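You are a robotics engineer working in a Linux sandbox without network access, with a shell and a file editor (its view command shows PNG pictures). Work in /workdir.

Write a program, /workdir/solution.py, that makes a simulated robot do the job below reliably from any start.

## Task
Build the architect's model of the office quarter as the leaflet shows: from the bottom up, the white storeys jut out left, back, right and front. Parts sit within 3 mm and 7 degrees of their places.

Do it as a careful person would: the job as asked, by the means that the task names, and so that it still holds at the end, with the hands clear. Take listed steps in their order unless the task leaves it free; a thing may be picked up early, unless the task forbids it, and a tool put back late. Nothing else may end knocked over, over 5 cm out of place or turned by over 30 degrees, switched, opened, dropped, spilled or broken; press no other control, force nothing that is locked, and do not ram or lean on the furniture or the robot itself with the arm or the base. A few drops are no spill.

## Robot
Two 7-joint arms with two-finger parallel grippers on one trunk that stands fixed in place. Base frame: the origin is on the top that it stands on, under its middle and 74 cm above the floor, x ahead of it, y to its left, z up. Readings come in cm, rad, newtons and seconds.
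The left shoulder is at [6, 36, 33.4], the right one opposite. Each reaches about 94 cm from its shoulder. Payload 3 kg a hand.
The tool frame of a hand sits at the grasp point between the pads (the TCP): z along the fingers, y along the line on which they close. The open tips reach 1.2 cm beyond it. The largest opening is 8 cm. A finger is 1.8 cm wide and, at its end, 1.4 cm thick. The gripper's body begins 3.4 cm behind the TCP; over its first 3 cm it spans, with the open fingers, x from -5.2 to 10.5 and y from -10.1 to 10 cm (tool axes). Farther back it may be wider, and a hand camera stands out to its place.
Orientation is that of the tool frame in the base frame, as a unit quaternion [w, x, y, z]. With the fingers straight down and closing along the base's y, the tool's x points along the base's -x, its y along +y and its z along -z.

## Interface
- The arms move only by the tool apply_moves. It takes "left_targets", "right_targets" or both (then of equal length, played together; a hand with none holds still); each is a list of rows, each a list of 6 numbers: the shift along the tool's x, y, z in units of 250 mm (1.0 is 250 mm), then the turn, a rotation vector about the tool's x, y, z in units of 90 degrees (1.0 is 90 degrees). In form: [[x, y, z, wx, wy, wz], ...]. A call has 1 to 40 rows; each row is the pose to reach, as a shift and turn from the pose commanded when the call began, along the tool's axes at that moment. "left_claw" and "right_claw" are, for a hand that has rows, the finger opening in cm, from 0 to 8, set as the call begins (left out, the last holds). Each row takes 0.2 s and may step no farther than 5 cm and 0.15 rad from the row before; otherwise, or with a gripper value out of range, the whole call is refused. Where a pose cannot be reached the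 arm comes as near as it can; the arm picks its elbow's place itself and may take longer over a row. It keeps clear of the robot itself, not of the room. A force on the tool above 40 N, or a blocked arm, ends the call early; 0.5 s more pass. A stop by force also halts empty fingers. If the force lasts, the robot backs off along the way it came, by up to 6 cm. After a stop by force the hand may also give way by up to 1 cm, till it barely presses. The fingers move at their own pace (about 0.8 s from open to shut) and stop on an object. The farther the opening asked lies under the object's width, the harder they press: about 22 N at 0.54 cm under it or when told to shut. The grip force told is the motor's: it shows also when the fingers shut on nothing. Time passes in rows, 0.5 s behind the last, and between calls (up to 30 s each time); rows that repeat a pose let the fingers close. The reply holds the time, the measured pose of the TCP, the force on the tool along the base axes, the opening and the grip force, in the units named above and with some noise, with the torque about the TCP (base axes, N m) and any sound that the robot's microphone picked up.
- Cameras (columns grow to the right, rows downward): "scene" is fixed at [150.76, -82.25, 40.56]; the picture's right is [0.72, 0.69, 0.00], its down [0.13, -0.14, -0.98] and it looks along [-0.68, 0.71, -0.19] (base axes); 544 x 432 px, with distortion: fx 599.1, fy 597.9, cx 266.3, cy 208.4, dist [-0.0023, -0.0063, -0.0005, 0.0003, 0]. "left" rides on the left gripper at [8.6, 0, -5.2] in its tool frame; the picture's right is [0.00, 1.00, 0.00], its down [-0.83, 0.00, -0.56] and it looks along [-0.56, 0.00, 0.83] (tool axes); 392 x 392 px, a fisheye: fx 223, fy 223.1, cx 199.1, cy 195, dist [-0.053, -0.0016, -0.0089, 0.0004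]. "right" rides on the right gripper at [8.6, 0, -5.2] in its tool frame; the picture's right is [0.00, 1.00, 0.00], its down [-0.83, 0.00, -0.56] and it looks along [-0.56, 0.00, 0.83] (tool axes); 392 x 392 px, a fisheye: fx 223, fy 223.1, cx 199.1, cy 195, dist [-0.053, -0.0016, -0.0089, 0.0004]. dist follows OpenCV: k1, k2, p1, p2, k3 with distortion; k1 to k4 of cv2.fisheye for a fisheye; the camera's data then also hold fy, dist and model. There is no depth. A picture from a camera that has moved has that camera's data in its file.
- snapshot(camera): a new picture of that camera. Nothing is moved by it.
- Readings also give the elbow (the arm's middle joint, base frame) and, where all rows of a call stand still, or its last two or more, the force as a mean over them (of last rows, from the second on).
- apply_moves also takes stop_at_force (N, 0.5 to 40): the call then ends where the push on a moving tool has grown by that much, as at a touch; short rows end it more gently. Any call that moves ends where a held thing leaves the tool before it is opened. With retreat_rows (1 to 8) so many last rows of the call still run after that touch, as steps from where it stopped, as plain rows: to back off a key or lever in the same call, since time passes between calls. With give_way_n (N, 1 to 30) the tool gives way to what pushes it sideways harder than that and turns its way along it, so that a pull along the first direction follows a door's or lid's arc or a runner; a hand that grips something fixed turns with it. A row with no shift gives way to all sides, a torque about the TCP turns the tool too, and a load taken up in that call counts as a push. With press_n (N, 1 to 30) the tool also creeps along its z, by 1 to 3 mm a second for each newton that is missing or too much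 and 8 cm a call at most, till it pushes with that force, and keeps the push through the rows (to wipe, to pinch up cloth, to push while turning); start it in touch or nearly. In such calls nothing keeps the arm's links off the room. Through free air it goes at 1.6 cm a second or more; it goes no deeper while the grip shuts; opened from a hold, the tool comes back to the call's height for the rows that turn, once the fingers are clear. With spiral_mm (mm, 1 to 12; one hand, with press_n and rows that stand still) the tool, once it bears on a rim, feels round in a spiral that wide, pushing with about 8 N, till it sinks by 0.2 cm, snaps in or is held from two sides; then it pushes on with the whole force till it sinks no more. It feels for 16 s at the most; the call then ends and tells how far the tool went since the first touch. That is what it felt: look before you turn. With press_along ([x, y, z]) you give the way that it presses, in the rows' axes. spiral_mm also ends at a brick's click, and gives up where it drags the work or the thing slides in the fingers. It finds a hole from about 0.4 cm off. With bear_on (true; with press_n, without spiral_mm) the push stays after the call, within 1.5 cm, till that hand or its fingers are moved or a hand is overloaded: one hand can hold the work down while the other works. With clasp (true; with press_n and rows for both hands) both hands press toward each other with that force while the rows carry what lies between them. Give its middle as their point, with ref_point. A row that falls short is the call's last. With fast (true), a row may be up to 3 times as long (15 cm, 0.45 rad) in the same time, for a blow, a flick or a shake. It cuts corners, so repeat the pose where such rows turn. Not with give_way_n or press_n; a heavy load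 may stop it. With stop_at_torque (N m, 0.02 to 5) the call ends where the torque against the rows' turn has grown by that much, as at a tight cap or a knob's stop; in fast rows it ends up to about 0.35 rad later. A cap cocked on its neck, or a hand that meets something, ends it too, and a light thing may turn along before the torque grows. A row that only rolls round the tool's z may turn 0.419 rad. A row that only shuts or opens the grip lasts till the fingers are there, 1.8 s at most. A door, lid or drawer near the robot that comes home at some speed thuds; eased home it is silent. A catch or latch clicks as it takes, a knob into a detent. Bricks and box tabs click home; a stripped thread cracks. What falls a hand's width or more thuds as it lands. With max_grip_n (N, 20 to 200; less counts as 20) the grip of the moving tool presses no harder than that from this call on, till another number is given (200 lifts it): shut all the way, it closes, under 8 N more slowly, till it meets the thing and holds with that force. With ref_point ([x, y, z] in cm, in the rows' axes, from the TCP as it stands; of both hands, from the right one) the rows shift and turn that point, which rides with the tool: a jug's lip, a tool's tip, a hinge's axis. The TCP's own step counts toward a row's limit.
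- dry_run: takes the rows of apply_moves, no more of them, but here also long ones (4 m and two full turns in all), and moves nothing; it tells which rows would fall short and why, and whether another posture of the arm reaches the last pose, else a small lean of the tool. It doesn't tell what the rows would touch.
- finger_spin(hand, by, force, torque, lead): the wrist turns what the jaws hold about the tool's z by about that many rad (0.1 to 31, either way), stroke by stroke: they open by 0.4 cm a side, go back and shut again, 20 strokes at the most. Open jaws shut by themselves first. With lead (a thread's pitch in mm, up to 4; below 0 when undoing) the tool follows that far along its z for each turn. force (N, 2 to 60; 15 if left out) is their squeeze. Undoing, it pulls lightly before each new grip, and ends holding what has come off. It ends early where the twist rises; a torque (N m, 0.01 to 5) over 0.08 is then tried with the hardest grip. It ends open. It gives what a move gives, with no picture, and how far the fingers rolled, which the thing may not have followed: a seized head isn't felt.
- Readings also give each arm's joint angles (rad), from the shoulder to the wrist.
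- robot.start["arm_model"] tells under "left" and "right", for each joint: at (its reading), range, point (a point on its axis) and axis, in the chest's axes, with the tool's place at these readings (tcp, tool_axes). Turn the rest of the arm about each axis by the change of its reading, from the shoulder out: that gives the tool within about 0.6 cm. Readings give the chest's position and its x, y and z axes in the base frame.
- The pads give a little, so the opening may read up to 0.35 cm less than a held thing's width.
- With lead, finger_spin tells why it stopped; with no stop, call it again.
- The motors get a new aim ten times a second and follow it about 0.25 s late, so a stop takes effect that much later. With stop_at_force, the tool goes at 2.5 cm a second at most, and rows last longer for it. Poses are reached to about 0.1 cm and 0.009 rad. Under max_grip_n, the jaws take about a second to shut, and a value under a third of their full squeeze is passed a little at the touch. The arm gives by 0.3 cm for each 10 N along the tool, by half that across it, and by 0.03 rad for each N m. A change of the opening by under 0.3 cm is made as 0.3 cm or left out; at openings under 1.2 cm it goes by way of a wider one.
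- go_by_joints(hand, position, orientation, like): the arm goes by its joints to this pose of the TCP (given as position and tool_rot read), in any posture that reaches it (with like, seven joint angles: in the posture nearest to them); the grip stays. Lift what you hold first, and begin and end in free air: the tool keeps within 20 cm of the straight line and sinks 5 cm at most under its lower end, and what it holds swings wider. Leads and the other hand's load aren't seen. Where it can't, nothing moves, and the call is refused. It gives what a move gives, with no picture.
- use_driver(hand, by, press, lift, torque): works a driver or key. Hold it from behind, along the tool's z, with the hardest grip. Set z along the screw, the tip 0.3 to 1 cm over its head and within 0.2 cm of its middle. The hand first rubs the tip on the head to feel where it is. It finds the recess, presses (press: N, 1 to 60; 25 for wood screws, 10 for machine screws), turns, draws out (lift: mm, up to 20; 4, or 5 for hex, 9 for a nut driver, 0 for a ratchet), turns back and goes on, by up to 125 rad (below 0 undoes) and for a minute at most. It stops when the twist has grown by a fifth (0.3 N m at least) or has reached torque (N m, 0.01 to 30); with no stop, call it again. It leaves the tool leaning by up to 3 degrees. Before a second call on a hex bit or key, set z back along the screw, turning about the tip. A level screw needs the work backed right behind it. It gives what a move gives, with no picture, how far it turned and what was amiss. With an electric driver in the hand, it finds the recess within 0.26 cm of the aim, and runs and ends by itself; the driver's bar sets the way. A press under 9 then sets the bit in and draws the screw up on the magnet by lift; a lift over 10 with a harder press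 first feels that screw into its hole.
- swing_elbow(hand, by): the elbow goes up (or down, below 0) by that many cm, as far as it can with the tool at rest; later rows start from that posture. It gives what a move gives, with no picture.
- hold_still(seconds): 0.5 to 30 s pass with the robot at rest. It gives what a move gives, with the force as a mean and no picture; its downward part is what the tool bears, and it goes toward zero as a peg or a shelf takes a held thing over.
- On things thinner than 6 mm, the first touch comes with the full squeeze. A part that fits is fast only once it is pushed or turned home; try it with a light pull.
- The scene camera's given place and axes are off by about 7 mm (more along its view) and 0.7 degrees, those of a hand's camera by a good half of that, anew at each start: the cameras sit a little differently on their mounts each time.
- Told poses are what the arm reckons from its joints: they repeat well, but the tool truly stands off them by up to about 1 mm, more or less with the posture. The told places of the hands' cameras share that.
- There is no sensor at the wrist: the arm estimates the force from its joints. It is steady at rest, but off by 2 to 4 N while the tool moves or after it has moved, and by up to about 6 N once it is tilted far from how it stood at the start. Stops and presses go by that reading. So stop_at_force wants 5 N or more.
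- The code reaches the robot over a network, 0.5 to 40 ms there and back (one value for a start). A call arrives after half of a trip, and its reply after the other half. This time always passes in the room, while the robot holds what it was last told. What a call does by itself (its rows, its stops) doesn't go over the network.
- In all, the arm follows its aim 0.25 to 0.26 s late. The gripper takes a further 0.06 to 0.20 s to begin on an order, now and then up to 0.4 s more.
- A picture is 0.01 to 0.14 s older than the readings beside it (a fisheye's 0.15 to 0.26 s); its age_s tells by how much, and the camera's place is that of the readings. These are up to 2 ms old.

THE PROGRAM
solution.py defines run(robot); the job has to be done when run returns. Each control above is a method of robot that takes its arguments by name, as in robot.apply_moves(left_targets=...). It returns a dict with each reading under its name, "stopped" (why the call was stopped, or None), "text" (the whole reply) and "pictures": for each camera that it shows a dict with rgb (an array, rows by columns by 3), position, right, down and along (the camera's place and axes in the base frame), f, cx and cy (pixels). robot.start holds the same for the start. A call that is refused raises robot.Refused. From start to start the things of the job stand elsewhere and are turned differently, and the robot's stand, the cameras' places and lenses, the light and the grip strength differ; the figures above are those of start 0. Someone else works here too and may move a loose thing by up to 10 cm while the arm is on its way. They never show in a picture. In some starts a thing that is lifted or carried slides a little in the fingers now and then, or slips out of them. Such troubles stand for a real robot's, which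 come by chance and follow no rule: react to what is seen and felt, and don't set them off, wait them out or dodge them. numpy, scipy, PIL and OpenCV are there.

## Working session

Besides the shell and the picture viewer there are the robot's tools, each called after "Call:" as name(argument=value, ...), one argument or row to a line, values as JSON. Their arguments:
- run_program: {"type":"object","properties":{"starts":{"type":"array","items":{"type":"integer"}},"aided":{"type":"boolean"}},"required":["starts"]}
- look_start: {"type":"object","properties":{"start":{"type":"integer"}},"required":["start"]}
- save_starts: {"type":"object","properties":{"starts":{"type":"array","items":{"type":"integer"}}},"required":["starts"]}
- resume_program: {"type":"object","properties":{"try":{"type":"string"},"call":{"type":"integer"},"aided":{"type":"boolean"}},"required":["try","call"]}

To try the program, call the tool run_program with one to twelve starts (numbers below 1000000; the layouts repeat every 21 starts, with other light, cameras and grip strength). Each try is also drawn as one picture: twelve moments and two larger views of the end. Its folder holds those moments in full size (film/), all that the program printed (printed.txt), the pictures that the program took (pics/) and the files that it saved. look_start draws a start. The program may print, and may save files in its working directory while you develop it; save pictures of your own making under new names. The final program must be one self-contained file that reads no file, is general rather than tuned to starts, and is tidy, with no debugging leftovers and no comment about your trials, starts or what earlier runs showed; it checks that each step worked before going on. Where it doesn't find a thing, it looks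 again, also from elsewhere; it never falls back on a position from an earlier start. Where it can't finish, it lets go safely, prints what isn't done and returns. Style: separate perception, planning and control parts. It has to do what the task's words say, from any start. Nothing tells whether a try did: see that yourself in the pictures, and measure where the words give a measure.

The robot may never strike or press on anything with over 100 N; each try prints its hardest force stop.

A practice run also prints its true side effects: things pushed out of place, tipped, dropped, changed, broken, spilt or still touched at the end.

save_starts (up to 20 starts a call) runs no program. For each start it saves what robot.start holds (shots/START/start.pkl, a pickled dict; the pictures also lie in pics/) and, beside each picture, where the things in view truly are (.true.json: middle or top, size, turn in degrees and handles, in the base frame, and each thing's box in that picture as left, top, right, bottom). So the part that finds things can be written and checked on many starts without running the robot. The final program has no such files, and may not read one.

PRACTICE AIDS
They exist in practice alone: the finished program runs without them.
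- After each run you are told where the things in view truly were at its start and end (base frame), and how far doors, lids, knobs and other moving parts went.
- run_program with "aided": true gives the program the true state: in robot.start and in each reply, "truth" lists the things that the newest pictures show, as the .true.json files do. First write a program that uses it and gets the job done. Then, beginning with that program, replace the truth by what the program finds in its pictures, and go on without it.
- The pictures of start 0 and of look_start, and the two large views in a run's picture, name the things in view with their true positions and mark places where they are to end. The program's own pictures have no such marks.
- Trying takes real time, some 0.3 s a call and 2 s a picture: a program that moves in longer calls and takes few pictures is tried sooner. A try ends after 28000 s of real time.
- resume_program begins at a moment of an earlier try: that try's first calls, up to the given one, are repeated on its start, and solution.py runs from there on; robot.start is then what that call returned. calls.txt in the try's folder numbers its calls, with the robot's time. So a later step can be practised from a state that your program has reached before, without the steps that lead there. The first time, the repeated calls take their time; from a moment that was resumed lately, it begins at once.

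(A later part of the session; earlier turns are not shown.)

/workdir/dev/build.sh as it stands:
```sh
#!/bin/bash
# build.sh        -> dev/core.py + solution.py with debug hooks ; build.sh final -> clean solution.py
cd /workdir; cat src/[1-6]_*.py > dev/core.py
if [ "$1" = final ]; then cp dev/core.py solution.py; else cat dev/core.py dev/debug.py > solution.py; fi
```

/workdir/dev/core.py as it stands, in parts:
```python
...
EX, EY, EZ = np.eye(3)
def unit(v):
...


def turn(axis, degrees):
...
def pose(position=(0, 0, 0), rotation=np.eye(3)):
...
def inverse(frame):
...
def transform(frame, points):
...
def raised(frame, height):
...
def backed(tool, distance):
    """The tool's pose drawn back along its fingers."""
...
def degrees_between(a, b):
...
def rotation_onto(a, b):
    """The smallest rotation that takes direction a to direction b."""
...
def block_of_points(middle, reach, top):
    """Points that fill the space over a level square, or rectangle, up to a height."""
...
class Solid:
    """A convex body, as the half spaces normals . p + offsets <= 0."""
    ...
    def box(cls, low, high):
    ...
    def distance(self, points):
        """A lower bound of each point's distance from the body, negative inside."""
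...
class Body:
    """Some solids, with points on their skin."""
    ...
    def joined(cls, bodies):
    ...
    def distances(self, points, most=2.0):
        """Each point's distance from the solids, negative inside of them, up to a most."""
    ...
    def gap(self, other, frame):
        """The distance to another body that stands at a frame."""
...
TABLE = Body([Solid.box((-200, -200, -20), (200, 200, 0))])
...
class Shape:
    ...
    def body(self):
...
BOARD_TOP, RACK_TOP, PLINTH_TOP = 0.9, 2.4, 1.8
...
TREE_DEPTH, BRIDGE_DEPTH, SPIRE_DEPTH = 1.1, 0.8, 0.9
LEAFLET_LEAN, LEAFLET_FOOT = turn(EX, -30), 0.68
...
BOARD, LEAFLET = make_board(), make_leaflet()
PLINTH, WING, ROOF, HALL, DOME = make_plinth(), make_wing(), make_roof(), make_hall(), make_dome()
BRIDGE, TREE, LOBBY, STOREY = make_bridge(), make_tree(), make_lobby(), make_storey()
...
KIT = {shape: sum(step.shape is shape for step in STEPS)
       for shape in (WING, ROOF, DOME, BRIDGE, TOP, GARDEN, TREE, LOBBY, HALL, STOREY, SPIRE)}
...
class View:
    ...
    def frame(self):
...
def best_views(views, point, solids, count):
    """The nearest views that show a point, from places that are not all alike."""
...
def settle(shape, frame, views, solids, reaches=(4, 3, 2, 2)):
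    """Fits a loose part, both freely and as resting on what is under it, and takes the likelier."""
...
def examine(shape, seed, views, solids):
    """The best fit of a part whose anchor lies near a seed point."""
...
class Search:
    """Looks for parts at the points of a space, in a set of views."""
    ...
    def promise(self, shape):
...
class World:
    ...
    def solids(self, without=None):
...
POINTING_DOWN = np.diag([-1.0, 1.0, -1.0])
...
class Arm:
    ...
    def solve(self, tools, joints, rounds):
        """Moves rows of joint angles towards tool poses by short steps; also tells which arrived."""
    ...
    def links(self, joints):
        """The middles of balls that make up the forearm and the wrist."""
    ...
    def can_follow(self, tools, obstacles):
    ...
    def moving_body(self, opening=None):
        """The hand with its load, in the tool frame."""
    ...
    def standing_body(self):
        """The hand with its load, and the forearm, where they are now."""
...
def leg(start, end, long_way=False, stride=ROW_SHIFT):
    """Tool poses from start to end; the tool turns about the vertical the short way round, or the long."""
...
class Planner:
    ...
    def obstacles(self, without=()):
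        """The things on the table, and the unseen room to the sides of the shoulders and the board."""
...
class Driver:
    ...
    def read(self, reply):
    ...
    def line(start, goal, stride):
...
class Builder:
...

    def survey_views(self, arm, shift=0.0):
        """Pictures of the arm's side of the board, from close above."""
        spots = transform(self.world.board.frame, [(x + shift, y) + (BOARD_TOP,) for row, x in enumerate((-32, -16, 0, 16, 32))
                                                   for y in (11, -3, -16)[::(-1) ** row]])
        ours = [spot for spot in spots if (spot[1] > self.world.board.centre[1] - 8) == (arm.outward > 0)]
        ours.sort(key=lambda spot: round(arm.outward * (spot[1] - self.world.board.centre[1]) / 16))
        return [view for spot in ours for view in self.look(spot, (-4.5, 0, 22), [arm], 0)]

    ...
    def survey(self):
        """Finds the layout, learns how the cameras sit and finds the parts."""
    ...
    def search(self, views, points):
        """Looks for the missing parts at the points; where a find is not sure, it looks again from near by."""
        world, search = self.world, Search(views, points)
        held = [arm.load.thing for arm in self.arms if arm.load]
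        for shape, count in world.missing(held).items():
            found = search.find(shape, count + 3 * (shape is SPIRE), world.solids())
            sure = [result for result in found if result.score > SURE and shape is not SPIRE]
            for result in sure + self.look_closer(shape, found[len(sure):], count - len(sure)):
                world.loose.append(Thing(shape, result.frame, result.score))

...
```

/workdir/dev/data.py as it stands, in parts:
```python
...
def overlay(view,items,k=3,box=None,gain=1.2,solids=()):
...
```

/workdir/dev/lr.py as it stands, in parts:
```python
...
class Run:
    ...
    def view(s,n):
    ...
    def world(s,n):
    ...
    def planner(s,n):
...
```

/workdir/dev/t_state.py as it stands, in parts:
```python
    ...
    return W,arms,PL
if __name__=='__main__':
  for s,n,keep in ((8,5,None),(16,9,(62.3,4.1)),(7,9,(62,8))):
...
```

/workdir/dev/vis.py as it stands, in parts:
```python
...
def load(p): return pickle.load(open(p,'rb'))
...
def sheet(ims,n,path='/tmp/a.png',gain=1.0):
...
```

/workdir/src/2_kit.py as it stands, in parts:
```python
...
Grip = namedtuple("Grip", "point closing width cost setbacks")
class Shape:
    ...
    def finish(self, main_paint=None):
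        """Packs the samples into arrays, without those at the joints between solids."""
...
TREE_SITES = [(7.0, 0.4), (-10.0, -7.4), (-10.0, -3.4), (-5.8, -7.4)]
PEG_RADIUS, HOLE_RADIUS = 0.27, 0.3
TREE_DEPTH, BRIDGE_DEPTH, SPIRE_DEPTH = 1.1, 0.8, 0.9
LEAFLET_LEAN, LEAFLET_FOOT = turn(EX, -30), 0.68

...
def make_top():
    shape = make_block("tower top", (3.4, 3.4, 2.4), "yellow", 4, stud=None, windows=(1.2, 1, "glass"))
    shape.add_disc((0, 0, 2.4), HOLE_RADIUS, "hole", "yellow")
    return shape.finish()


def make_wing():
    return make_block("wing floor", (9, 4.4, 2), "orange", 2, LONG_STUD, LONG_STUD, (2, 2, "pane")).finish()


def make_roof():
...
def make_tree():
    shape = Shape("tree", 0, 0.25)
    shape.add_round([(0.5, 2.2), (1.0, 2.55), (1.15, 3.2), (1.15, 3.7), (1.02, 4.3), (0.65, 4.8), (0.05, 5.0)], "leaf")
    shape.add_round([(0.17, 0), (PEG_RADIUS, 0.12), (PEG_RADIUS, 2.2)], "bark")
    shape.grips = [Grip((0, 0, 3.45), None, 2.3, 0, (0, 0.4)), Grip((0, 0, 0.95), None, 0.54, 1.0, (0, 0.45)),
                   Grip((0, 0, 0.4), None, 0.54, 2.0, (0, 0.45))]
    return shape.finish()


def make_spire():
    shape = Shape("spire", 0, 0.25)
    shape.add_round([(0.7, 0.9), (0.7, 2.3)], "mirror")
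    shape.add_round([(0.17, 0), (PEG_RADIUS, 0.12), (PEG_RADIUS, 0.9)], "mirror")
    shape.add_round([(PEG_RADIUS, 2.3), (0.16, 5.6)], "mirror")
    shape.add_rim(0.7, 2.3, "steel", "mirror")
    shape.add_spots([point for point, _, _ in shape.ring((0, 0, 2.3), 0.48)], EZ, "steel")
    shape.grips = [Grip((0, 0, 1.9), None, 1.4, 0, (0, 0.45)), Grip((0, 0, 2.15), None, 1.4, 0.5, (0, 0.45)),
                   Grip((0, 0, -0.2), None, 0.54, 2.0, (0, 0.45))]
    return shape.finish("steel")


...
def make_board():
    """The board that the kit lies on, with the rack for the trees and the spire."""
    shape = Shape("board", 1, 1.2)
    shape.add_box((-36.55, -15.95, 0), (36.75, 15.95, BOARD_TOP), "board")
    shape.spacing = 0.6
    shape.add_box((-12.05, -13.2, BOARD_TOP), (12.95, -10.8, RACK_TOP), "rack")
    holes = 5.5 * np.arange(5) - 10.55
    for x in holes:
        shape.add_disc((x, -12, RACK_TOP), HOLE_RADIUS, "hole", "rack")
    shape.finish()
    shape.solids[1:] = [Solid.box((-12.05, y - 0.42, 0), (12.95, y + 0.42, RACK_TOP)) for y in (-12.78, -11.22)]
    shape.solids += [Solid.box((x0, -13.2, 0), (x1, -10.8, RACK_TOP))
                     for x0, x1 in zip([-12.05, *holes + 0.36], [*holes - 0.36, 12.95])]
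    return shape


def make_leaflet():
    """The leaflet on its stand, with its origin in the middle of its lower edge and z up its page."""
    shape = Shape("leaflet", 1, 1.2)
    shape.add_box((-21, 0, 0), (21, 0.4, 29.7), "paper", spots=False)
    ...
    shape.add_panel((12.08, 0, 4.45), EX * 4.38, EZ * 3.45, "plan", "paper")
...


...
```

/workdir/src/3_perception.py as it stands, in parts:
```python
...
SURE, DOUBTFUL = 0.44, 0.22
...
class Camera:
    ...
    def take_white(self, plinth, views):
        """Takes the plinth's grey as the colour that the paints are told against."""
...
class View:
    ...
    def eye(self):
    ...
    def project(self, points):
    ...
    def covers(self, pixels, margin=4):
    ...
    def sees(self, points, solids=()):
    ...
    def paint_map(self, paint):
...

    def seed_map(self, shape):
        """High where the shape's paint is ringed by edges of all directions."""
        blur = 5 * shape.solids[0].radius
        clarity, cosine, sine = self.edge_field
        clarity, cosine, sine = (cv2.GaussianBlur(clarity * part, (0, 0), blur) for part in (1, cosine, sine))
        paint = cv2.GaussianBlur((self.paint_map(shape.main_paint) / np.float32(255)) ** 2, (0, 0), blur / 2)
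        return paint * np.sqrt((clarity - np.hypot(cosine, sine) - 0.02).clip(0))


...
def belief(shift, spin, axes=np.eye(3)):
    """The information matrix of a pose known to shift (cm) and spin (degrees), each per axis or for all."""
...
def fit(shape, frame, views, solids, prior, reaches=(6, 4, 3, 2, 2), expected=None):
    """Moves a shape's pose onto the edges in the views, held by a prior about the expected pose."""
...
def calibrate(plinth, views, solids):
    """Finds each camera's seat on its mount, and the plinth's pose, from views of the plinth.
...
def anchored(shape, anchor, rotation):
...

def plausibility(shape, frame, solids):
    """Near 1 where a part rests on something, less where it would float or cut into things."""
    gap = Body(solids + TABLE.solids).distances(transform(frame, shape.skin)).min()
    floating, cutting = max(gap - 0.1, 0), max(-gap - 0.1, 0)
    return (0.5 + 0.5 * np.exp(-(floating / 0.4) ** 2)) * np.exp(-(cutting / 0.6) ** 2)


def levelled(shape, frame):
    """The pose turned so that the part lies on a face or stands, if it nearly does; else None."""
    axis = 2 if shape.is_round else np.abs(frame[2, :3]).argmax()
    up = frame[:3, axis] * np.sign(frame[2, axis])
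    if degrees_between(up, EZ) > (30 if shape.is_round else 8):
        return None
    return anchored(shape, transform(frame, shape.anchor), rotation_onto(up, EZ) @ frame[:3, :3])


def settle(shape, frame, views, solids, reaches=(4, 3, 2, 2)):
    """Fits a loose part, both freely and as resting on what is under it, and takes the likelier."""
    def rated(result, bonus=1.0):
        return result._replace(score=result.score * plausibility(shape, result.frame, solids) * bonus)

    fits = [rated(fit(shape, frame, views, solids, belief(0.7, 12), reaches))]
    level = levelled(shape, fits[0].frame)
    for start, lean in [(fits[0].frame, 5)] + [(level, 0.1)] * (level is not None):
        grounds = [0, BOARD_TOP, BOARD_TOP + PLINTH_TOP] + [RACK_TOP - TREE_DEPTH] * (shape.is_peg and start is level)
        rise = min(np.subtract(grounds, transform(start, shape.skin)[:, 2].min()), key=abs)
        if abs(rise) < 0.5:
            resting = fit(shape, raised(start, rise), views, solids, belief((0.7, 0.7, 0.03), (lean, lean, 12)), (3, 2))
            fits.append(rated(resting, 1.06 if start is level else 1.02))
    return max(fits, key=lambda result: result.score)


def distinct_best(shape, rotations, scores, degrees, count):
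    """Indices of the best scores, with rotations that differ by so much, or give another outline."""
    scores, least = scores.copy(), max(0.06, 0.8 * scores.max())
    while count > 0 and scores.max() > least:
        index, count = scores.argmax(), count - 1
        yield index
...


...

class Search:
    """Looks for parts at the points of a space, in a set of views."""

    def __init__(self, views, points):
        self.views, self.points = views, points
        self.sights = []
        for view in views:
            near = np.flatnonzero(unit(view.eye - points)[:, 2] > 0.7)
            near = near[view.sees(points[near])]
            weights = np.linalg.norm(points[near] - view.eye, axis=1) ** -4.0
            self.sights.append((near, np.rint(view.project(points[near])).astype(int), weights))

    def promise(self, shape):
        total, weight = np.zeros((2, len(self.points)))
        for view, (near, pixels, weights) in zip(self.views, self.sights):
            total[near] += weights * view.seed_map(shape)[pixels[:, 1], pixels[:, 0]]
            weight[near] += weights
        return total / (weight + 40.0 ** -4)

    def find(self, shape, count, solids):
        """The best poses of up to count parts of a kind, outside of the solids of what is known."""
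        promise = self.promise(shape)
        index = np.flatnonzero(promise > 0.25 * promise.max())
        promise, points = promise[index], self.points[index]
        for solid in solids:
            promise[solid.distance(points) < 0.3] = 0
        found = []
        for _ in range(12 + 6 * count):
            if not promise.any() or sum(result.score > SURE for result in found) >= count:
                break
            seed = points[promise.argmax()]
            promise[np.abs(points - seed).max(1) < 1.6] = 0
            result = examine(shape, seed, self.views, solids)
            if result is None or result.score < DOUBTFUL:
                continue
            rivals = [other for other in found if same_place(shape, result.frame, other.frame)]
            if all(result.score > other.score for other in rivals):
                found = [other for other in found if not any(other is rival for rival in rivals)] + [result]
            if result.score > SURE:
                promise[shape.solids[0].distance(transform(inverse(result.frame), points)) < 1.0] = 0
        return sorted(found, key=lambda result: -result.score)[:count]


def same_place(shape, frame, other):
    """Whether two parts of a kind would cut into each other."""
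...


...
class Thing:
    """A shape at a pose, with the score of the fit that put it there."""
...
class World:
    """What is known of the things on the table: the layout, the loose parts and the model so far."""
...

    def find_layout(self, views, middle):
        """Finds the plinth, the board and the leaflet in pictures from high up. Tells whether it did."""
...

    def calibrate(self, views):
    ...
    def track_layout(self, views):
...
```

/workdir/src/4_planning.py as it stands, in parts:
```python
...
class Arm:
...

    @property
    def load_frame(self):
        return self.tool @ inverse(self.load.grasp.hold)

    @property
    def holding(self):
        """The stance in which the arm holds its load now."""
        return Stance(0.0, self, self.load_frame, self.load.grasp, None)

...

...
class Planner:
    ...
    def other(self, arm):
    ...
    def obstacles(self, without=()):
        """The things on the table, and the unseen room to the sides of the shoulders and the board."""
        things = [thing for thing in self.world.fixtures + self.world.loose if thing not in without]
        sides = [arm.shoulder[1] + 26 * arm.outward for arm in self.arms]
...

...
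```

```bash
cd /workdir/dev && cat > t_s10.py <<'E'
from lr import *
r=Run('009_start10'); print(len(r.P))
W=r.world(27); V=[r.view(n) for n in range(2,25)]
for c in r.cams.values(): print(c.white)
ims=[]
fr=[pose((65.5,-18.3-1.3,.9),turn(EZ,90)),pose((57.5,-18.4+1.3,.9),turn(EZ,-90)),pose((58.6,-8.7,.9),turn(EZ,96)),pose((49.2,-19.5,.9),turn(EZ,93))]
sol=W.solids()
for f in fr:
    c=transform(f,STOREY.anchor); vs=best_views(V,c+EZ,sol,4)
    res=settle(STOREY,f,vs,sol); print([v.n for v in vs],round(res.score,2),round(res.edges,2),round(res.colour,2),res.frame[:3,3])
    e=examine(STOREY,c,V,sol); print('   examine',e and (round(e.score,2),e.frame[:3,3]))
for n in (7,8,9,10): ims.append(overlay(r.view(n),[(STOREY,f) for f in fr],2))
vis.sheet(ims,2)
S=Search(V,transform(W.board.frame,block_of_points((0,0),(48,26),5))); p=S.promise(STOREY); pts=S.points
for s in sol: p[s.distance(pts)<.3]=0
for k in range(40):
    i=p.argmax(); print(k,pts[i].round(1),round(p[i],3),end=' | '); p[np.abs(pts-pts[i]).max(1)<1.6]=0
E
python3 t_s10.py
```

```text
29
[5.312 0.    0.041]
[ 5.36  -0.05   0.047]
[11, 10, 6, 7] 0.31 0.51 0.71 [ 65.129 -19.668   0.457]
   examine (np.float64(0.36), array([ 65.198, -19.644,   3.084]))
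[10, 11, 7, 6] 0.32 0.51 0.74 [ 57.317 -17.142   0.361]
   examine (np.float64(0.34), array([ 57.243, -17.142,   2.735]))
[7, 6, 11, 10] 0.37 0.53 0.78 [58.486 -8.675  0.305]
   examine (np.float64(0.38), array([58.479, -8.673,  0.299]))
[10, 9, 7, 8] 0.35 0.55 0.82 [ 49.02  -19.568   0.424]
   examine (np.float64(0.37), array([ 48.987, -19.563,   3.081]))
0 [51.3  2.   3.6] 0.336 | 1 [27.3 12.6  4.5] 0.329 | 2 [52.   4.2  3.6] 0.316 | 3 [58.7 -7.8  1.8] 0.313 | 4 [35.5 -2.5  2.7] 0.307 | 5 [35.5 -2.5  4.5] 0.304 | 6 [58.  -5.6  2.7] 0.302 | 7 [38.6 17.   3.6] 0.3 | 8 [58.  -7.8  3.6] 0.298 | 9 [28.9 26.8  4.5] 0.295 | 10 [43.8 15.5  4.5] 0.293 | 11 [70.   2.6  4.5] 0.291 | 12 [34.8 -3.2  0.9] 0.291 | 13 [ 48.9 -20.5   2.7] 0.284 | 14 [ 58.7 -10.1   2.7] 0.283 | 15 [58.  -4.8  4.5] 0.283 | 16 [35.6 21.5  4.5] 0.276 | 17 [40.8 16.3  4.5] 0.275 | 18 [ 27.2 -13.7   3.6] 0.274 | 19 [ 35.5 -15.2   4.5] 0.273 | 20 [34.8 -4.7  2.7] 0.273 | 21 [35.6 20.8  2.7] 0.271 | 22 [35.6 20.   0.9] 0.271 | 23 [57.3  1.9  3.6] 0.269 | 24 [36.4 17.8  3.6] 0.269 | 25 [34.8 -1.   0.9] 0.269 | 26 [ 48.9 -18.3   3.6] 0.268 | 27 [ 27.2 -13.7   1.8] 0.268 | 28 [38.6 14.8  3.6] 0.268 | 29 [51.3  6.5  3.6] 0.267 | 30 [28.1 10.3  3.6] 0.267 | 31 [34.8 -4.7  4.5] 0.266 | 32 [29.6 13.3  4.5] 0.265 | 33 [ 57.2 -16.8   4.5] 0.263 | 34 [57.3  4.9  3.6] 0.263 | 35 [53.5  2.   3.6] 0.263 | 36 [34.7 -5.5  0.9] 0.262 | 37 [28.8 13.3  2.7] 0.261 | 38 [ 29.5 -14.4   4.5] 0.26 | 39 [34.8 -0.2  3.6] 0.26 | 
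```

View /tmp/a.png

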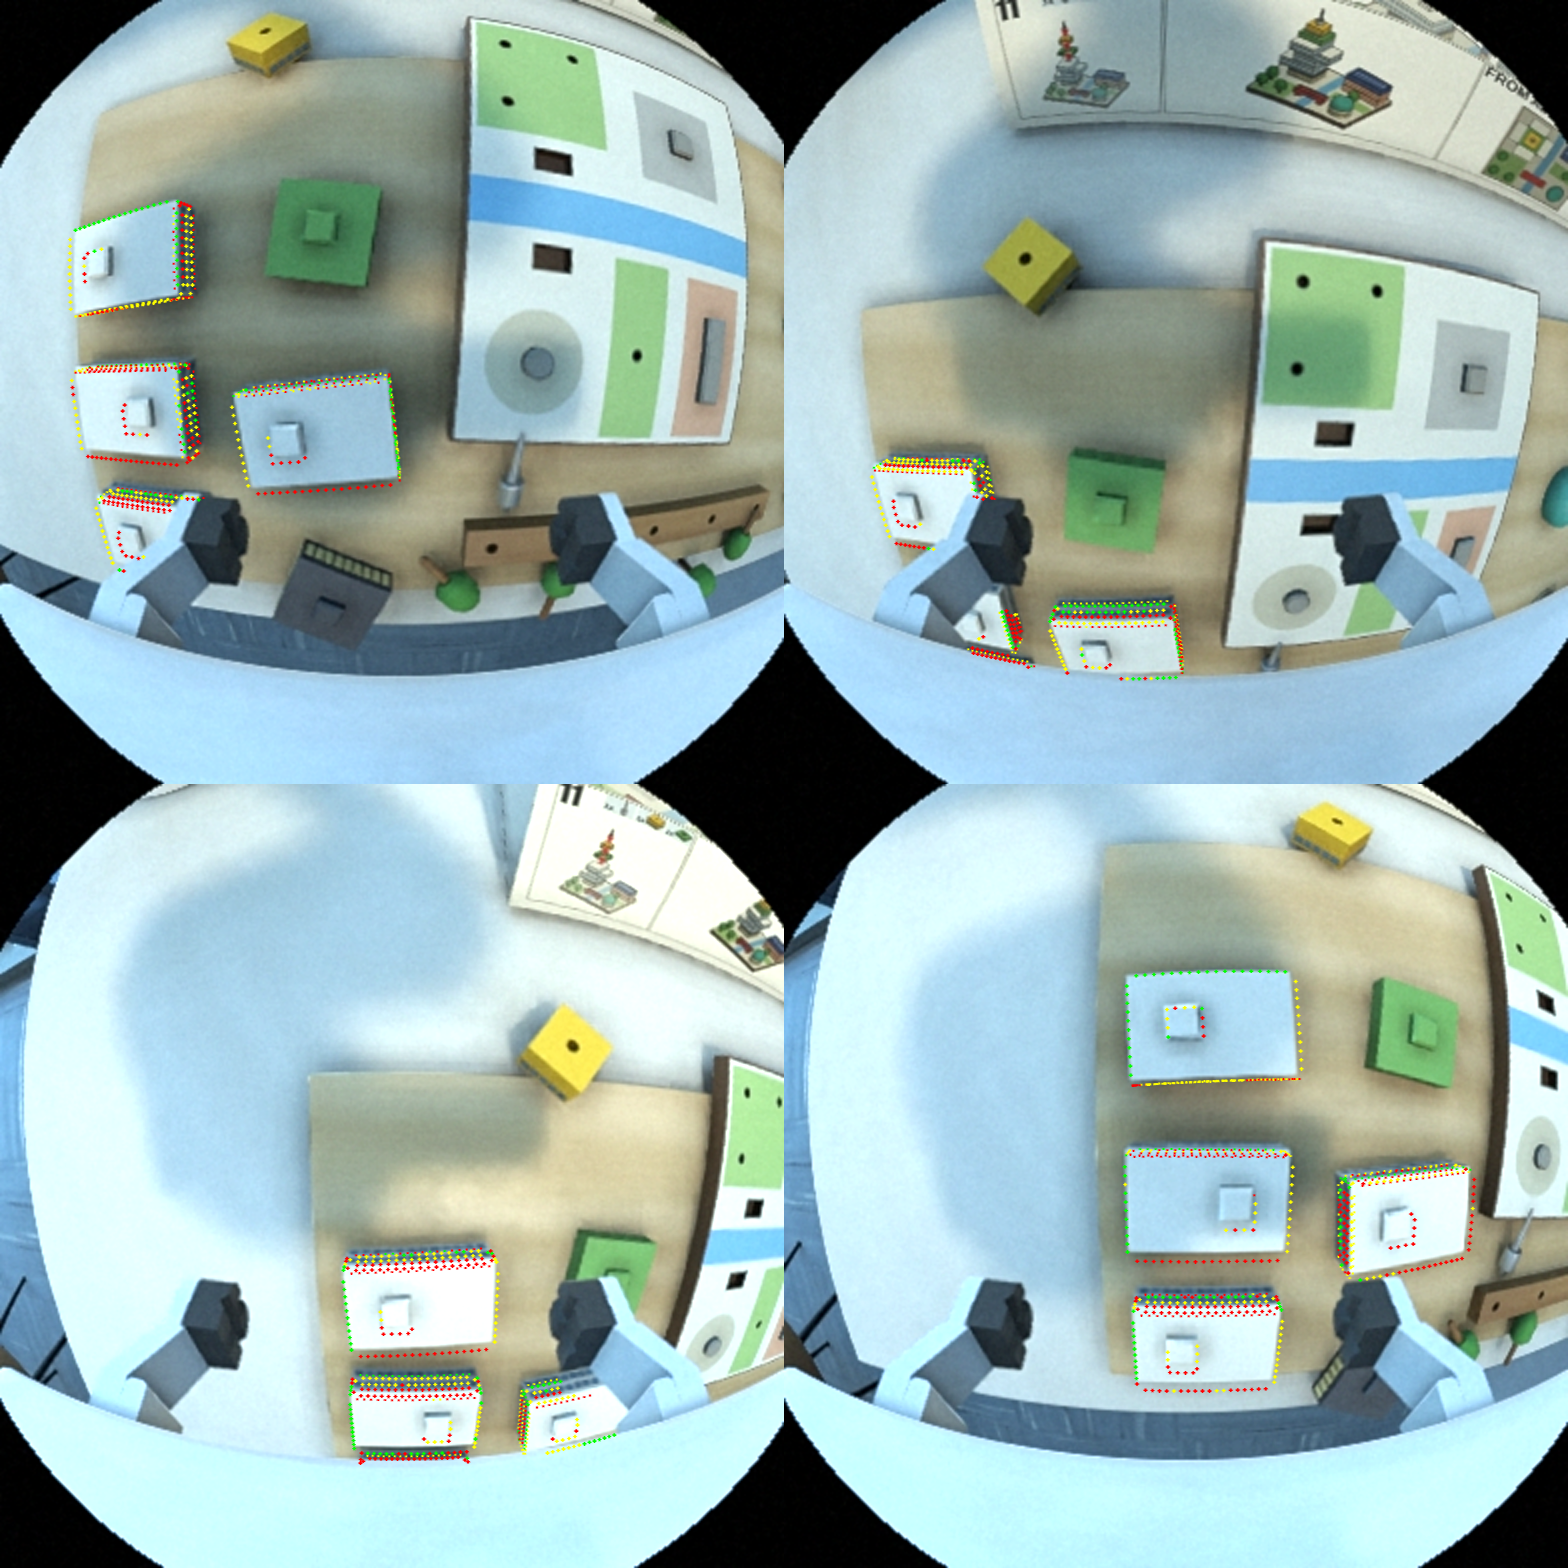

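```bash
cd /workdir && python3 - <<'E'
import re
p='src/3_perception.py'; s=open(p).read()
s=s.replace('''    def seed_map(self, shape):
        """High where the shape's paint is ringed by edges of all directions."""
        blur = 5 * shape.solids[0].radius
        clarity, cosine, sine = self.edge_field
        clarity, cosine, sine = (cv2.GaussianBlur(clarity * part, (0, 0), blur) for part in (1, cosine, sine))
        paint = cv2.GaussianBlur((self.paint_map(shape.main_paint) / np.float32(255)) ** 2, (0, 0), blur / 2)
        return paint * np.sqrt((clarity - np.hypot(cosine, sine) - 0.02).clip(0))
''','''    def novelty(self, things):
        """A weight for each pixel, which is low where one of the known things is seen."""
        weights = np.ones(self.rgb.shape[:2], np.float32)
        for thing in things:
            pixels = self.project(transform(thing.frame, thing.shape.skin))
            pixels = np.rint(pixels[self.covers(pixels, -40)]).astype(np.int32)
            if len(pixels) > 2:
                cv2.fillConvexPoly(weights, cv2.convexHull(pixels), 0.35)
        return cv2.erode(weights, np.ones((3, 3)))

    def seed_map(self, shape, known):
        """High where the shape's paint is ringed by edges of all directions, and no known thing accounts for it."""
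        blur, novelty = 5 * shape.solids[0].radius, self.novelty(known)
        clarity, cosine, sine = self.edge_field
        clarity, cosine, sine = (cv2.GaussianBlur(clarity * part, (0, 0), blur) for part in (1, cosine, sine))
        paint = cv2.GaussianBlur(novelty * (self.paint_map(shape.main_paint) / np.float32(255)) ** 2, (0, 0), blur / 2)
        return paint * np.sqrt((clarity - np.hypot(cosine, sine) - 0.02).clip(0))
''')
s=s.replace('''    gap = Body(solids + TABLE.solids).distances(transform(frame, shape.skin)).min()
''','''    gap = Body(solids + TABLE.solids).distances(transform(frame, np.r_[shape.skin, [shape.anchor]])).min()
''')
old=s[s.index('class Search:'):s.index('def same_place')]
new='''class Search:
    """Looks for parts at the points of a space, in a set of views."""

    def __init__(self, world, views, points):
        self.world, self.views, self.points = world, views, points
        self.sights = []
        for view in views:
            near = np.flatnonzero(unit(view.eye - points)[:, 2] > 0.7)
            near = near[view.sees(points[near])]
            weights = np.linalg.norm(points[near] - view.eye, axis=1) ** -4.0
            self.sights.append((near, np.rint(view.project(points[near])).astype(int), weights))

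    def promise(self, shape):
        known = [thing for thing in self.world.things if thing is not self.world.board]
        total, weight = np.zeros((2, len(self.points)))
        for view, (near, pixels, weights) in zip(self.views, self.sights):
            total[near] += weights * view.seed_map(shape, known)[pixels[:, 1], pixels[:, 0]]
            weight[near] += weights
        return total / (weight + 40.0 ** -4)

    def find(self, shape, count):
        """Poses for parts of a kind apart from what is known, the best first. It stops once count of them are sure."""
        promise, solids = self.promise(shape), self.world.solids()
        index = np.flatnonzero(promise > 0.15 * promise.max())
        promise, points = promise[index], self.points[index]
        for solid in solids:
            promise[solid.distance(points) < 0.3] = 0
        found = []
        for _ in range(14 + 6 * count):
            if not promise.any() or sum(result.score > SURE for result in found) >= count:
                break
            seed = points[promise.argmax()]
            promise[np.abs(points - seed).max(1) < 1.6] = 0
            result = examine(shape, seed, self.views, solids)
            if result is None or result.score < DOUBTFUL:
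                continue
            rivals = [other for other in found if same_place(shape, result.frame, other.frame)]
            if all(result.score > other.score for other in rivals):
                found = [other for other in found if not any(other is rival for rival in rivals)] + [result]
            if result.score > SURE:
                promise[shape.solids[0].distance(transform(inverse(result.frame), points)) < 2.0] *= 0.5
                promise[shape.solids[0].distance(transform(inverse(result.frame), points)) < 1.0] = 0
        return sorted(found, key=lambda result: -result.score)


'''
s=s.replace(old,new)
s=s.replace('''    @property
    def fixtures(self):
        return [thing for thing in (self.board, self.leaflet, self.plinth) if thing] + list(self.seated.values())

    def solids(self, without=None):
        return [solid for thing in self.fixtures + self.loose if thing is not without for solid in thing.body.solids]
''','''    @property
    def things(self):
        return [thing for thing in (self.board, self.leaflet, self.plinth, *self.seated.values(), *self.loose) if thing]

    def solids(self, without=None):
        return [solid for thing in self.things if thing is not without for solid in thing.body.solids]
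''')
open(p,'w').write(s)
p='src/4_planning.py'; s=open(p).read()
s=s.replace("for thing in self.world.fixtures + self.world.loose if thing not in without]","for thing in self.world.things if thing not in without]")
open(p,'w').write(s)
E
bash dev/build.sh; cd dev; cat > sv.py <<'E'
"""Surveys for offline tests: name -> (views, truth, world)"""
from lr import *
B0={0:(53.5,12.35,90),7:(53.5,12.35,90),8:(48.6,18,90),10:(53.5,13,90),15:(54.0,10.5,93.5),16:(52.8,15,90)}
L0={0:(33.78,20.9,94.6),7:(29.5,7.45,91.3),8:(29.9,6.5,88.6),10:(28.9,7.7,86.7),15:(30.1,8.1,93.4),16:(30.3,5.8,79.6)}
def load_survey(name):
    W=World()
    if name.startswith('008'):
        s=int(name.split('start')[1]); V,T,P,cams=survey(s); b=B0[s]; l=L0[s]
        W.board=Thing(BOARD,pose((b[0],b[1],0),turn(EZ,b[2]))); W.plinth=Thing(PLINTH,P); W.leaflet=Thing(LEAFLET,pose((l[0],l[1],.68),turn(EZ,l[2])@LEAFLET_LEAN))
        for c in cams.values(): c.take_white(P,V[:10])
        W.track_layout(V); return V,T,W
    r=Run(name); ns=[n for n,p in enumerate(r.P) if p['caller'][-2] in('find_layout','survey','survey_views') and 'survey' in p['caller'] or p['caller'][-3]=='survey' and 'search' not in p['caller']]
    ns=[n for n in ns if 'search' not in r.P[n]['caller'] and 'look_closer' not in r.P[n]['caller']]
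    w=r.P[ns[-1]]['world']; W.board,W.leaflet,W.plinth=Thing(BOARD,w['board']),Thing(LEAFLET,w['leaflet']),Thing(PLINTH,w['plinth'])
    for c in r.cams.values(): c.correction=np.eye(4)
    V=[r.view(n) for n in ns]; cal=[v for v in V if 'survey_views' not in r.P[v.n]['caller']]
    W.calibrate(cal); W.track_layout(V); T={}
    for v in V:
        for t in v.truth or (): T[(t['name'],tuple(np.round(t['centre'])))]=t
    return [v for v in V if 'find_layout' not in r.P[v.n]['caller']],list(T.values()),W
def vs_truth(shape,frame,T):
    T=[t for t in T if shape.name in t['name']]; c=transform(frame,shape.centre)
    if not T: return '?'
    t=min(T,key=lambda t:np.linalg.norm(c-t['centre'])); d=np.linalg.norm(c-t['centre']); lean=degrees_between(frame[:3,2],EZ)
    if d>3: return 'at %s lean %.0f'%(c.round(1),lean)
    return 'ok' if d<.25 and abs(lean-t['tilt'])<5 else 'OFF %.2f lean %.0f/%.0f'%(d,lean,t['tilt'])
if __name__=='__main__':
    for name in sys.argv[1:]:
        V,T,W=load_survey(name); t0=time.time(); S=Search(W,V,transform(W.board.frame,block_of_points((0,0),(48,26),5))); out=[]; line=[]
        for sh,n in KIT.items():
            t=time.time(); f=S.find(sh,n)
            for r in f[:n]: W.loose.append(Thing(sh,r.frame,r.score)); out.append((sh.name,r.frame,r.score))
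            txt=['%.2f %s'%(r.score,vs_truth(sh,r.frame,T)) for r in f]
            if len(f)!=n or time.time()-t>6 or any(r.score<SURE or not x.endswith('ok') for r,x in zip(f,txt)): line.append('   %s %.0fs: %s'%(sh.name,time.time()-t,'; '.join(txt[:n+2])))
        print(name,len(V),'views %.0fs'%(time.time()-t0)); print('\n'.join(line),flush=True)
        pickle.dump(dict(board=W.board.frame,leaflet=W.leaflet.frame,plinth=W.plinth.frame,loose=out),open(f'/workdir/dev/found_{name}.pkl','wb'))
E
export OMP_NUM_THREADS=1; (python3 sv.py 009_start10 009_start0 009_start1 008_start0 008_start7 > /tmp/o1 2>&1 &  python3 sv.py 008_start8 008_start10 008_start15 008_start16 > /tmp/o2 2>&1; wait); cat /tmp/o1 /tmp/o2
```

```text
009_start10 23 views 34s
   tower top 4s: 0.42 ok
   tree 4s: 0.63 at [69.4  6.5  2. ] lean 89; 0.60 ok; 0.59 at [70.3 18.3  2.5] lean 0; 0.52 at [67.9 23.   2.5] lean 113
   storey 13s: 0.49 ok; 0.48 ok; 0.47 ok; 0.44 ok
009_start0 23 views 29s
   tower top 5s: 0.39 ok
   tree 9s: 0.66 ok; 0.58 at [70.  11.5  2.5] lean 0; 0.48 at [70.9 15.6  1.1] lean 88; 0.44 at [61.6 12.7  2.6] lean 116
009_start1 23 views 21s
   tree 4s: 0.58 at [47.5 28.6  2.1] lean 90; 0.54 ok; 0.52 at [70.3 27.   2.5] lean 0; 0.49 at [62.4 23.3  2.6] lean 112
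008_start0 25 views 30s
   tower top 4s: 0.40 ok
   tree 5s: 0.65 ok; 0.62 at [70.  11.5  2.5] lean 0; 0.53 at [70.9 15.7  1.1] lean 89; 0.46 at [61.5 12.8  2.2] lean 91
   storey 6s: 0.55 ok; 0.53 ok; 0.52 ok; 0.51 ok
008_start7 25 views 35s
   dome 1s: 0.61 OFF 0.39 lean 0/16
   tree 3s: 0.62 at [51.5 34.3  2.1] lean 89; 0.61 at [61.4 24.4  2.1] lean 90; 0.60 at [63.1  7.4  2.3] lean 101; 0.51 OFF 0.25 lean 108/101
   spire 14s: 0.40 ok; 0.35 at [30.3 -9.6  2.2] lean 117; 0.34 at [ 30.1 -10.6   1.5] lean 97
008_start8 25 views 42s
   wing floor 14s: 0.48 ok; 0.44 ok
   tree 5s: 0.53 at [57.8 34.6  2.1] lean 89; 0.53 at [57.7  5.4  2. ] lean 89; 0.53 at [64.4 51.8  2.5] lean 0; 0.50 ok
   spire 10s: 0.38 ok; 0.26 at [32.2 39.2  1.2] lean 111; 0.26 at [68.2 51.7  1.1] lean 111
008_start10 25 views 26s
   dome 1s: 0.53 OFF 0.51 lean 38/0
   tower top 5s: 0.42 ok
   tree 5s: 0.64 at [69.4  6.5  2. ] lean 89; 0.59 at [70.3 18.3  2.5] lean 0; 0.55 ok; 0.51 at [67.8 23.   2.6] lean 113
008_start15 25 views 30s
   tree 13s: 0.63 at [59.9 33.2  2. ] lean 89; 0.53 at [65.  16.7  3.9] lean 13; 0.46 ok; 0.36 at [65.8  5.7  4. ] lean 18
008_start16 25 views 27s
   tower top 5s: 0.38 ok
   tree 4s: 0.60 at [69.5 10.5  2.5] lean 0; 0.58 at [69.6 23.3  2.5] lean 0; 0.52 ok; 0.49 at [62.2 -5.4  2.1] lean 89
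```

```bash
cd /workdir && python3 - <<'E'
p='src/3_perception.py'; s=open(p).read()
old=s[s.index('def plausibility'):s.index('def distinct_best')]
new='''def plausibility(shape, frame, solids):
    """Near 1 where a part rests on something, less where it would float, cut into things or tip over."""
    points = transform(frame, np.r_[shape.skin, [shape.anchor]])
    gaps = Body(solids + TABLE.solids).distances(points)
    floating, cutting = max(gaps.min() - 0.1, 0), max(-gaps.min() - 0.15, 0)
    support = cv2.convexHull(points[gaps < max(gaps.min(), 0) + 0.2, :2].astype(np.float32))
    tipping = max(-cv2.pointPolygonTest(support, tuple(points[-1, :2]), True) - 0.3, 0)
    return ((0.5 + 0.5 * np.exp(-(floating / 0.4) ** 2)) * (0.8 + 0.2 * np.exp(-(tipping / 0.4) ** 2))
            * np.exp(-(cutting / 0.6) ** 2))


def levelled(shape, frame):
    """The pose turned so that the part lies on a face or stands, if it nearly does; else None."""
    axis = 2 if shape.is_round else np.abs(frame[2, :3]).argmax()
    up = frame[:3, axis] * np.sign(frame[2, axis])
    if degrees_between(up, EZ) > (50 if shape.is_round else 8):
        return None
    return anchored(shape, transform(frame, shape.anchor), rotation_onto(up, EZ) @ frame[:3, :3])


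def settle(shape, frame, views, solids, reaches=(4, 3, 2, 2)):
    """Fits a loose part, both freely and as resting on what is under it, and takes the likelier."""
    def rated(result, bonus=1.0):
        return result._replace(score=result.score * plausibility(shape, result.frame, solids) * bonus)

    fits = [rated(fit(shape, frame, views, solids, belief(0.7, 12), reaches))]
    level = levelled(shape, fits[0].frame)
    for start, lean in [(fits[0].frame, 5)] + [(level, 0.1)] * (level is not None):
        grounds = [0, BOARD_TOP, BOARD_TOP + PLINTH_TOP] + [RACK_TOP - TREE_DEPTH] * (shape.is_peg and start is level)
        for rise in np.subtract(grounds, transform(start, shape.skin)[:, 2].min()):
            if abs(rise) < 0.5:
                resting = fit(shape, raised(start, rise), views, solids, belief((0.7, 0.7, 0.03), (lean, lean, 12)), (3, 2))
                fits.append(rated(resting, 1.06 if start is level else 1.02))
    return max(fits, key=lambda result: result.score)


'''
s=s.replace(old,new); open(p,'w').write(s)
E
bash dev/build.sh; cd dev; cat > t_x.py <<'E'
from sv import *
V,T,W=load_survey('008_start15'); sol=W.solids()
holes=transform(W.board.frame,[(5.5*i-10.55,-12,1.3) for i in range(5)]); print(holes.round(2))
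ims=[]
for c in ((65,16.7,3.9),(65.8,5.7,4)):
    h=holes[np.linalg.norm(holes-c,axis=1).argmin()]; vs=best_views(V,h+3*EZ,sol,4)
    for name,r in (('hole',fit(TREE,pose(h),vs,sol,belief((.3,.3,.3),(2,2,9)))),('exam',examine(TREE,h+3.4*EZ,V,sol))):
        print(name,round(r.score,2),round(r.edges,2),round(r.colour,2),r.frame[:3,3],r.frame[:3,2],plausibility(TREE,r.frame,sol))
        if name=='hole': ims+=[overlay(v,[(TREE,r.frame)],5,(h+2.5*EZ,36),solids=sol) for v in vs]
vis.sheet(ims,4)
V,T,W=load_survey('008_start7'); sol=W.solids(); r=examine(DOME,np.array([70.6,12.7,2]),V,sol); print(r.score,vs_truth(DOME,r.frame,T))
V,T,W=load_survey('008_start10'); sol=W.solids(); r=Search(W,V,transform(W.board.frame,block_of_points((0,0),(48,26),5))).find(DOME,1)[0]; print(r.score,vs_truth(DOME,r.frame,T))
E
OMP_NUM_THREADS=1 python3 t_x.py
```

```text
[[65.92  0.59  1.34]
 [65.6   6.08  1.33]
 [65.28 11.57  1.33]
 [64.95 17.06  1.33]
 [64.63 22.55  1.32]]
hole 0.53 0.58 0.83 [64.964 16.474  1.286] [-0.001 -0.008  1.   ] 0.7191154796647969
exam 0.52 0.57 0.84 [65.254 16.866  1.315] [-0.082 -0.124  0.989] 0.9959784709649556
hole 0.48 0.54 0.8 [65.635  5.495  1.329] [-0.003 -0.005  1.   ] 0.7204833969778528
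exam 0.43 0.5 0.79 [65.572  6.146  1.462] [ 0.01  -0.205  0.979] 0.9739876015451688
0.5128254262660796 OFF 0.20 lean 5/16
0.7369148064755046 ok
```

View /tmp/a.png

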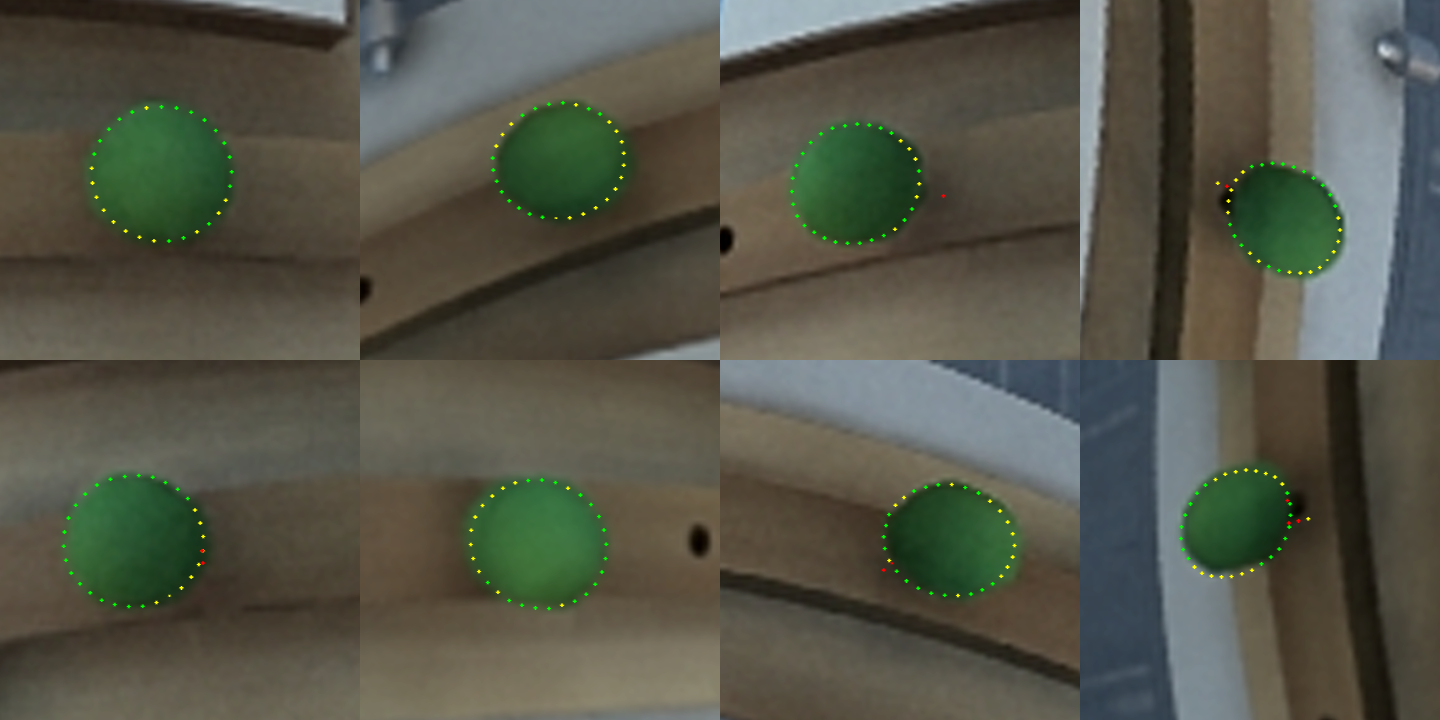

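```bash
cd /workdir && python3 - <<'E'
p='src/2_kit.py'; s=open(p).read()
old=s[s.index("    holes = 5.5"):s.index("def make_leaflet")]
new='''    shape.finish()
    shape.solids[1:] = [Solid.box((-12.05, y - half, 0), (12.95, y + half, top)) for y, half, top in
                        [(-12.8, 0.4, RACK_TOP), (-12, 0.4, RACK_TOP - TREE_DEPTH), (-11.2, 0.4, RACK_TOP)]]
    return shape


'''
s=s.replace(old,new)
s=s.replace('''"""The board that the kit lies on, with the rack for the trees and the spire."""''','''"""The board that the kit lies on, with the rack for the trees and the spire. A slot stands for its holes."""''')
s=s.replace("TREE_DEPTH, BRIDGE_DEPTH, SPIRE_DEPTH = 1.1, 0.8, 0.9","TREE_DEPTH, BRIDGE_DEPTH, SPIRE_DEPTH = 1.1, 1.1, 0.9")
s=s.replace("PEG_RADIUS, HOLE_RADIUS = 0.27, 0.3\n","PEG_RADIUS, HOLE_RADIUS = 0.27, 0.3\nPEG_TIP = [(0.14, 0), (0.23, 0.14), (PEG_RADIUS, 0.35)]\n")
s=s.replace('[(0.17, 0), (PEG_RADIUS, 0.12), (PEG_RADIUS, 2.2)]','PEG_TIP + [(PEG_RADIUS, 2.2)]').replace('[(0.17, 0), (PEG_RADIUS, 0.12), (PEG_RADIUS, 0.9)]','PEG_TIP + [(PEG_RADIUS, 0.9)]')
s=s.replace('''                   Grip((0, 0, 0.4), None, 0.54, 2.0, (0, 0.45))]''','''                   Grip((0, 0, 0.5), None, 0.54, 2.0, (0, 0.45)), Grip((0, 0, 2.5), EZ, 5.0, 5.0, (0, 0.45))]''')
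s=s.replace('''    shape.grips = [Grip((0, 0, 1.9), None, 1.4, 0, (0, 0.45)), Grip((0, 0, 2.15), None, 1.4, 0.5, (0, 0.45)),
                   Grip((0, 0, -0.2), None, 0.54, 2.0, (0, 0.45))]''','''    shape.grips = [Grip((0, 0, 1.8), None, 1.4, 0, (0, 0.45)), Grip((0, 0, 2.1), None, 1.4, 0.7, (0, 0.45)),
                   Grip((0, 0, 3.4), None, 0.47, 1.5, (0, 0.45)), Grip((0, 0, -0.2), None, 0.54, 2.0, (0, 0.45)),
                   Grip((0, 0, 2.8), EZ, 5.6, 6.0, (0, 0.45))]''')
open(p,'w').write(s)
p='src/3_perception.py'; s=open(p).read()
s=s.replace("fits.append(rated(resting, 1.06 if start is level else 1.02))","fits.append(rated(resting, 1.06 + 0.08 * shape.is_peg if start is level else 1.02))")
open(p,'w').write(s)
E
bash dev/build.sh; cd dev; cat > t_x.py <<'E'
from lr import *
r=Run('009_start0'); W,arms,PL=r.planner(82); L,Rr=arms
g=L.load.grasp; L.load=None; L.opening=2.3
L.tool=backed(L.tool,7); L.joints=L.solve(L.tool[None],L.joints[None],20)[0][0]
Rr.tool=backed(Rr.tool,-3); Rr.joints=Rr.solve(Rr.tool[None],Rr.joints[None],20)[0][0]; Rr.opening=2.2
print(L.tool[:3,3],L.joints,Rr.joints)
ob=Body.joined([PL.obstacles(),Rr.standing_body()]); body=L.moving_body()
for goal in (L.parking,pose((50,46,30),turn(EZ,0)@POINTING_DOWN)):
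  for h in (20,30,38,42):
    first,last=(raised(e,max(0,h-e[2,3])) for e in (L.tool,goal)); tools=leg(L.tool,first)+leg(first,last)+leg(last,goal)
    print(h,min(ob.gap(body,t) for t in tools).round(2),L.can_follow(tools,ob),L.can_follow(tools,TABLE))
print(ob.distances(L.links(L.joints[None])[0],9))
E
OMP_NUM_THREADS=1 python3 t_x.py
```

```text
[55.2   -6.986 19.647] [-0.525  1.07   1.241  1.978 -0.251  0.569 -0.824] [ 0.315  0.306 -0.132  2.185  1.024  1.125 -1.936]
20 2.0 False True
30 2.0 False True
38 2.0 False True
42 2.0 False True
20 2.0 True True
30 2.0 True True
38 2.0 False True
42 2.0 False True
[9 9 9 9 9]
```

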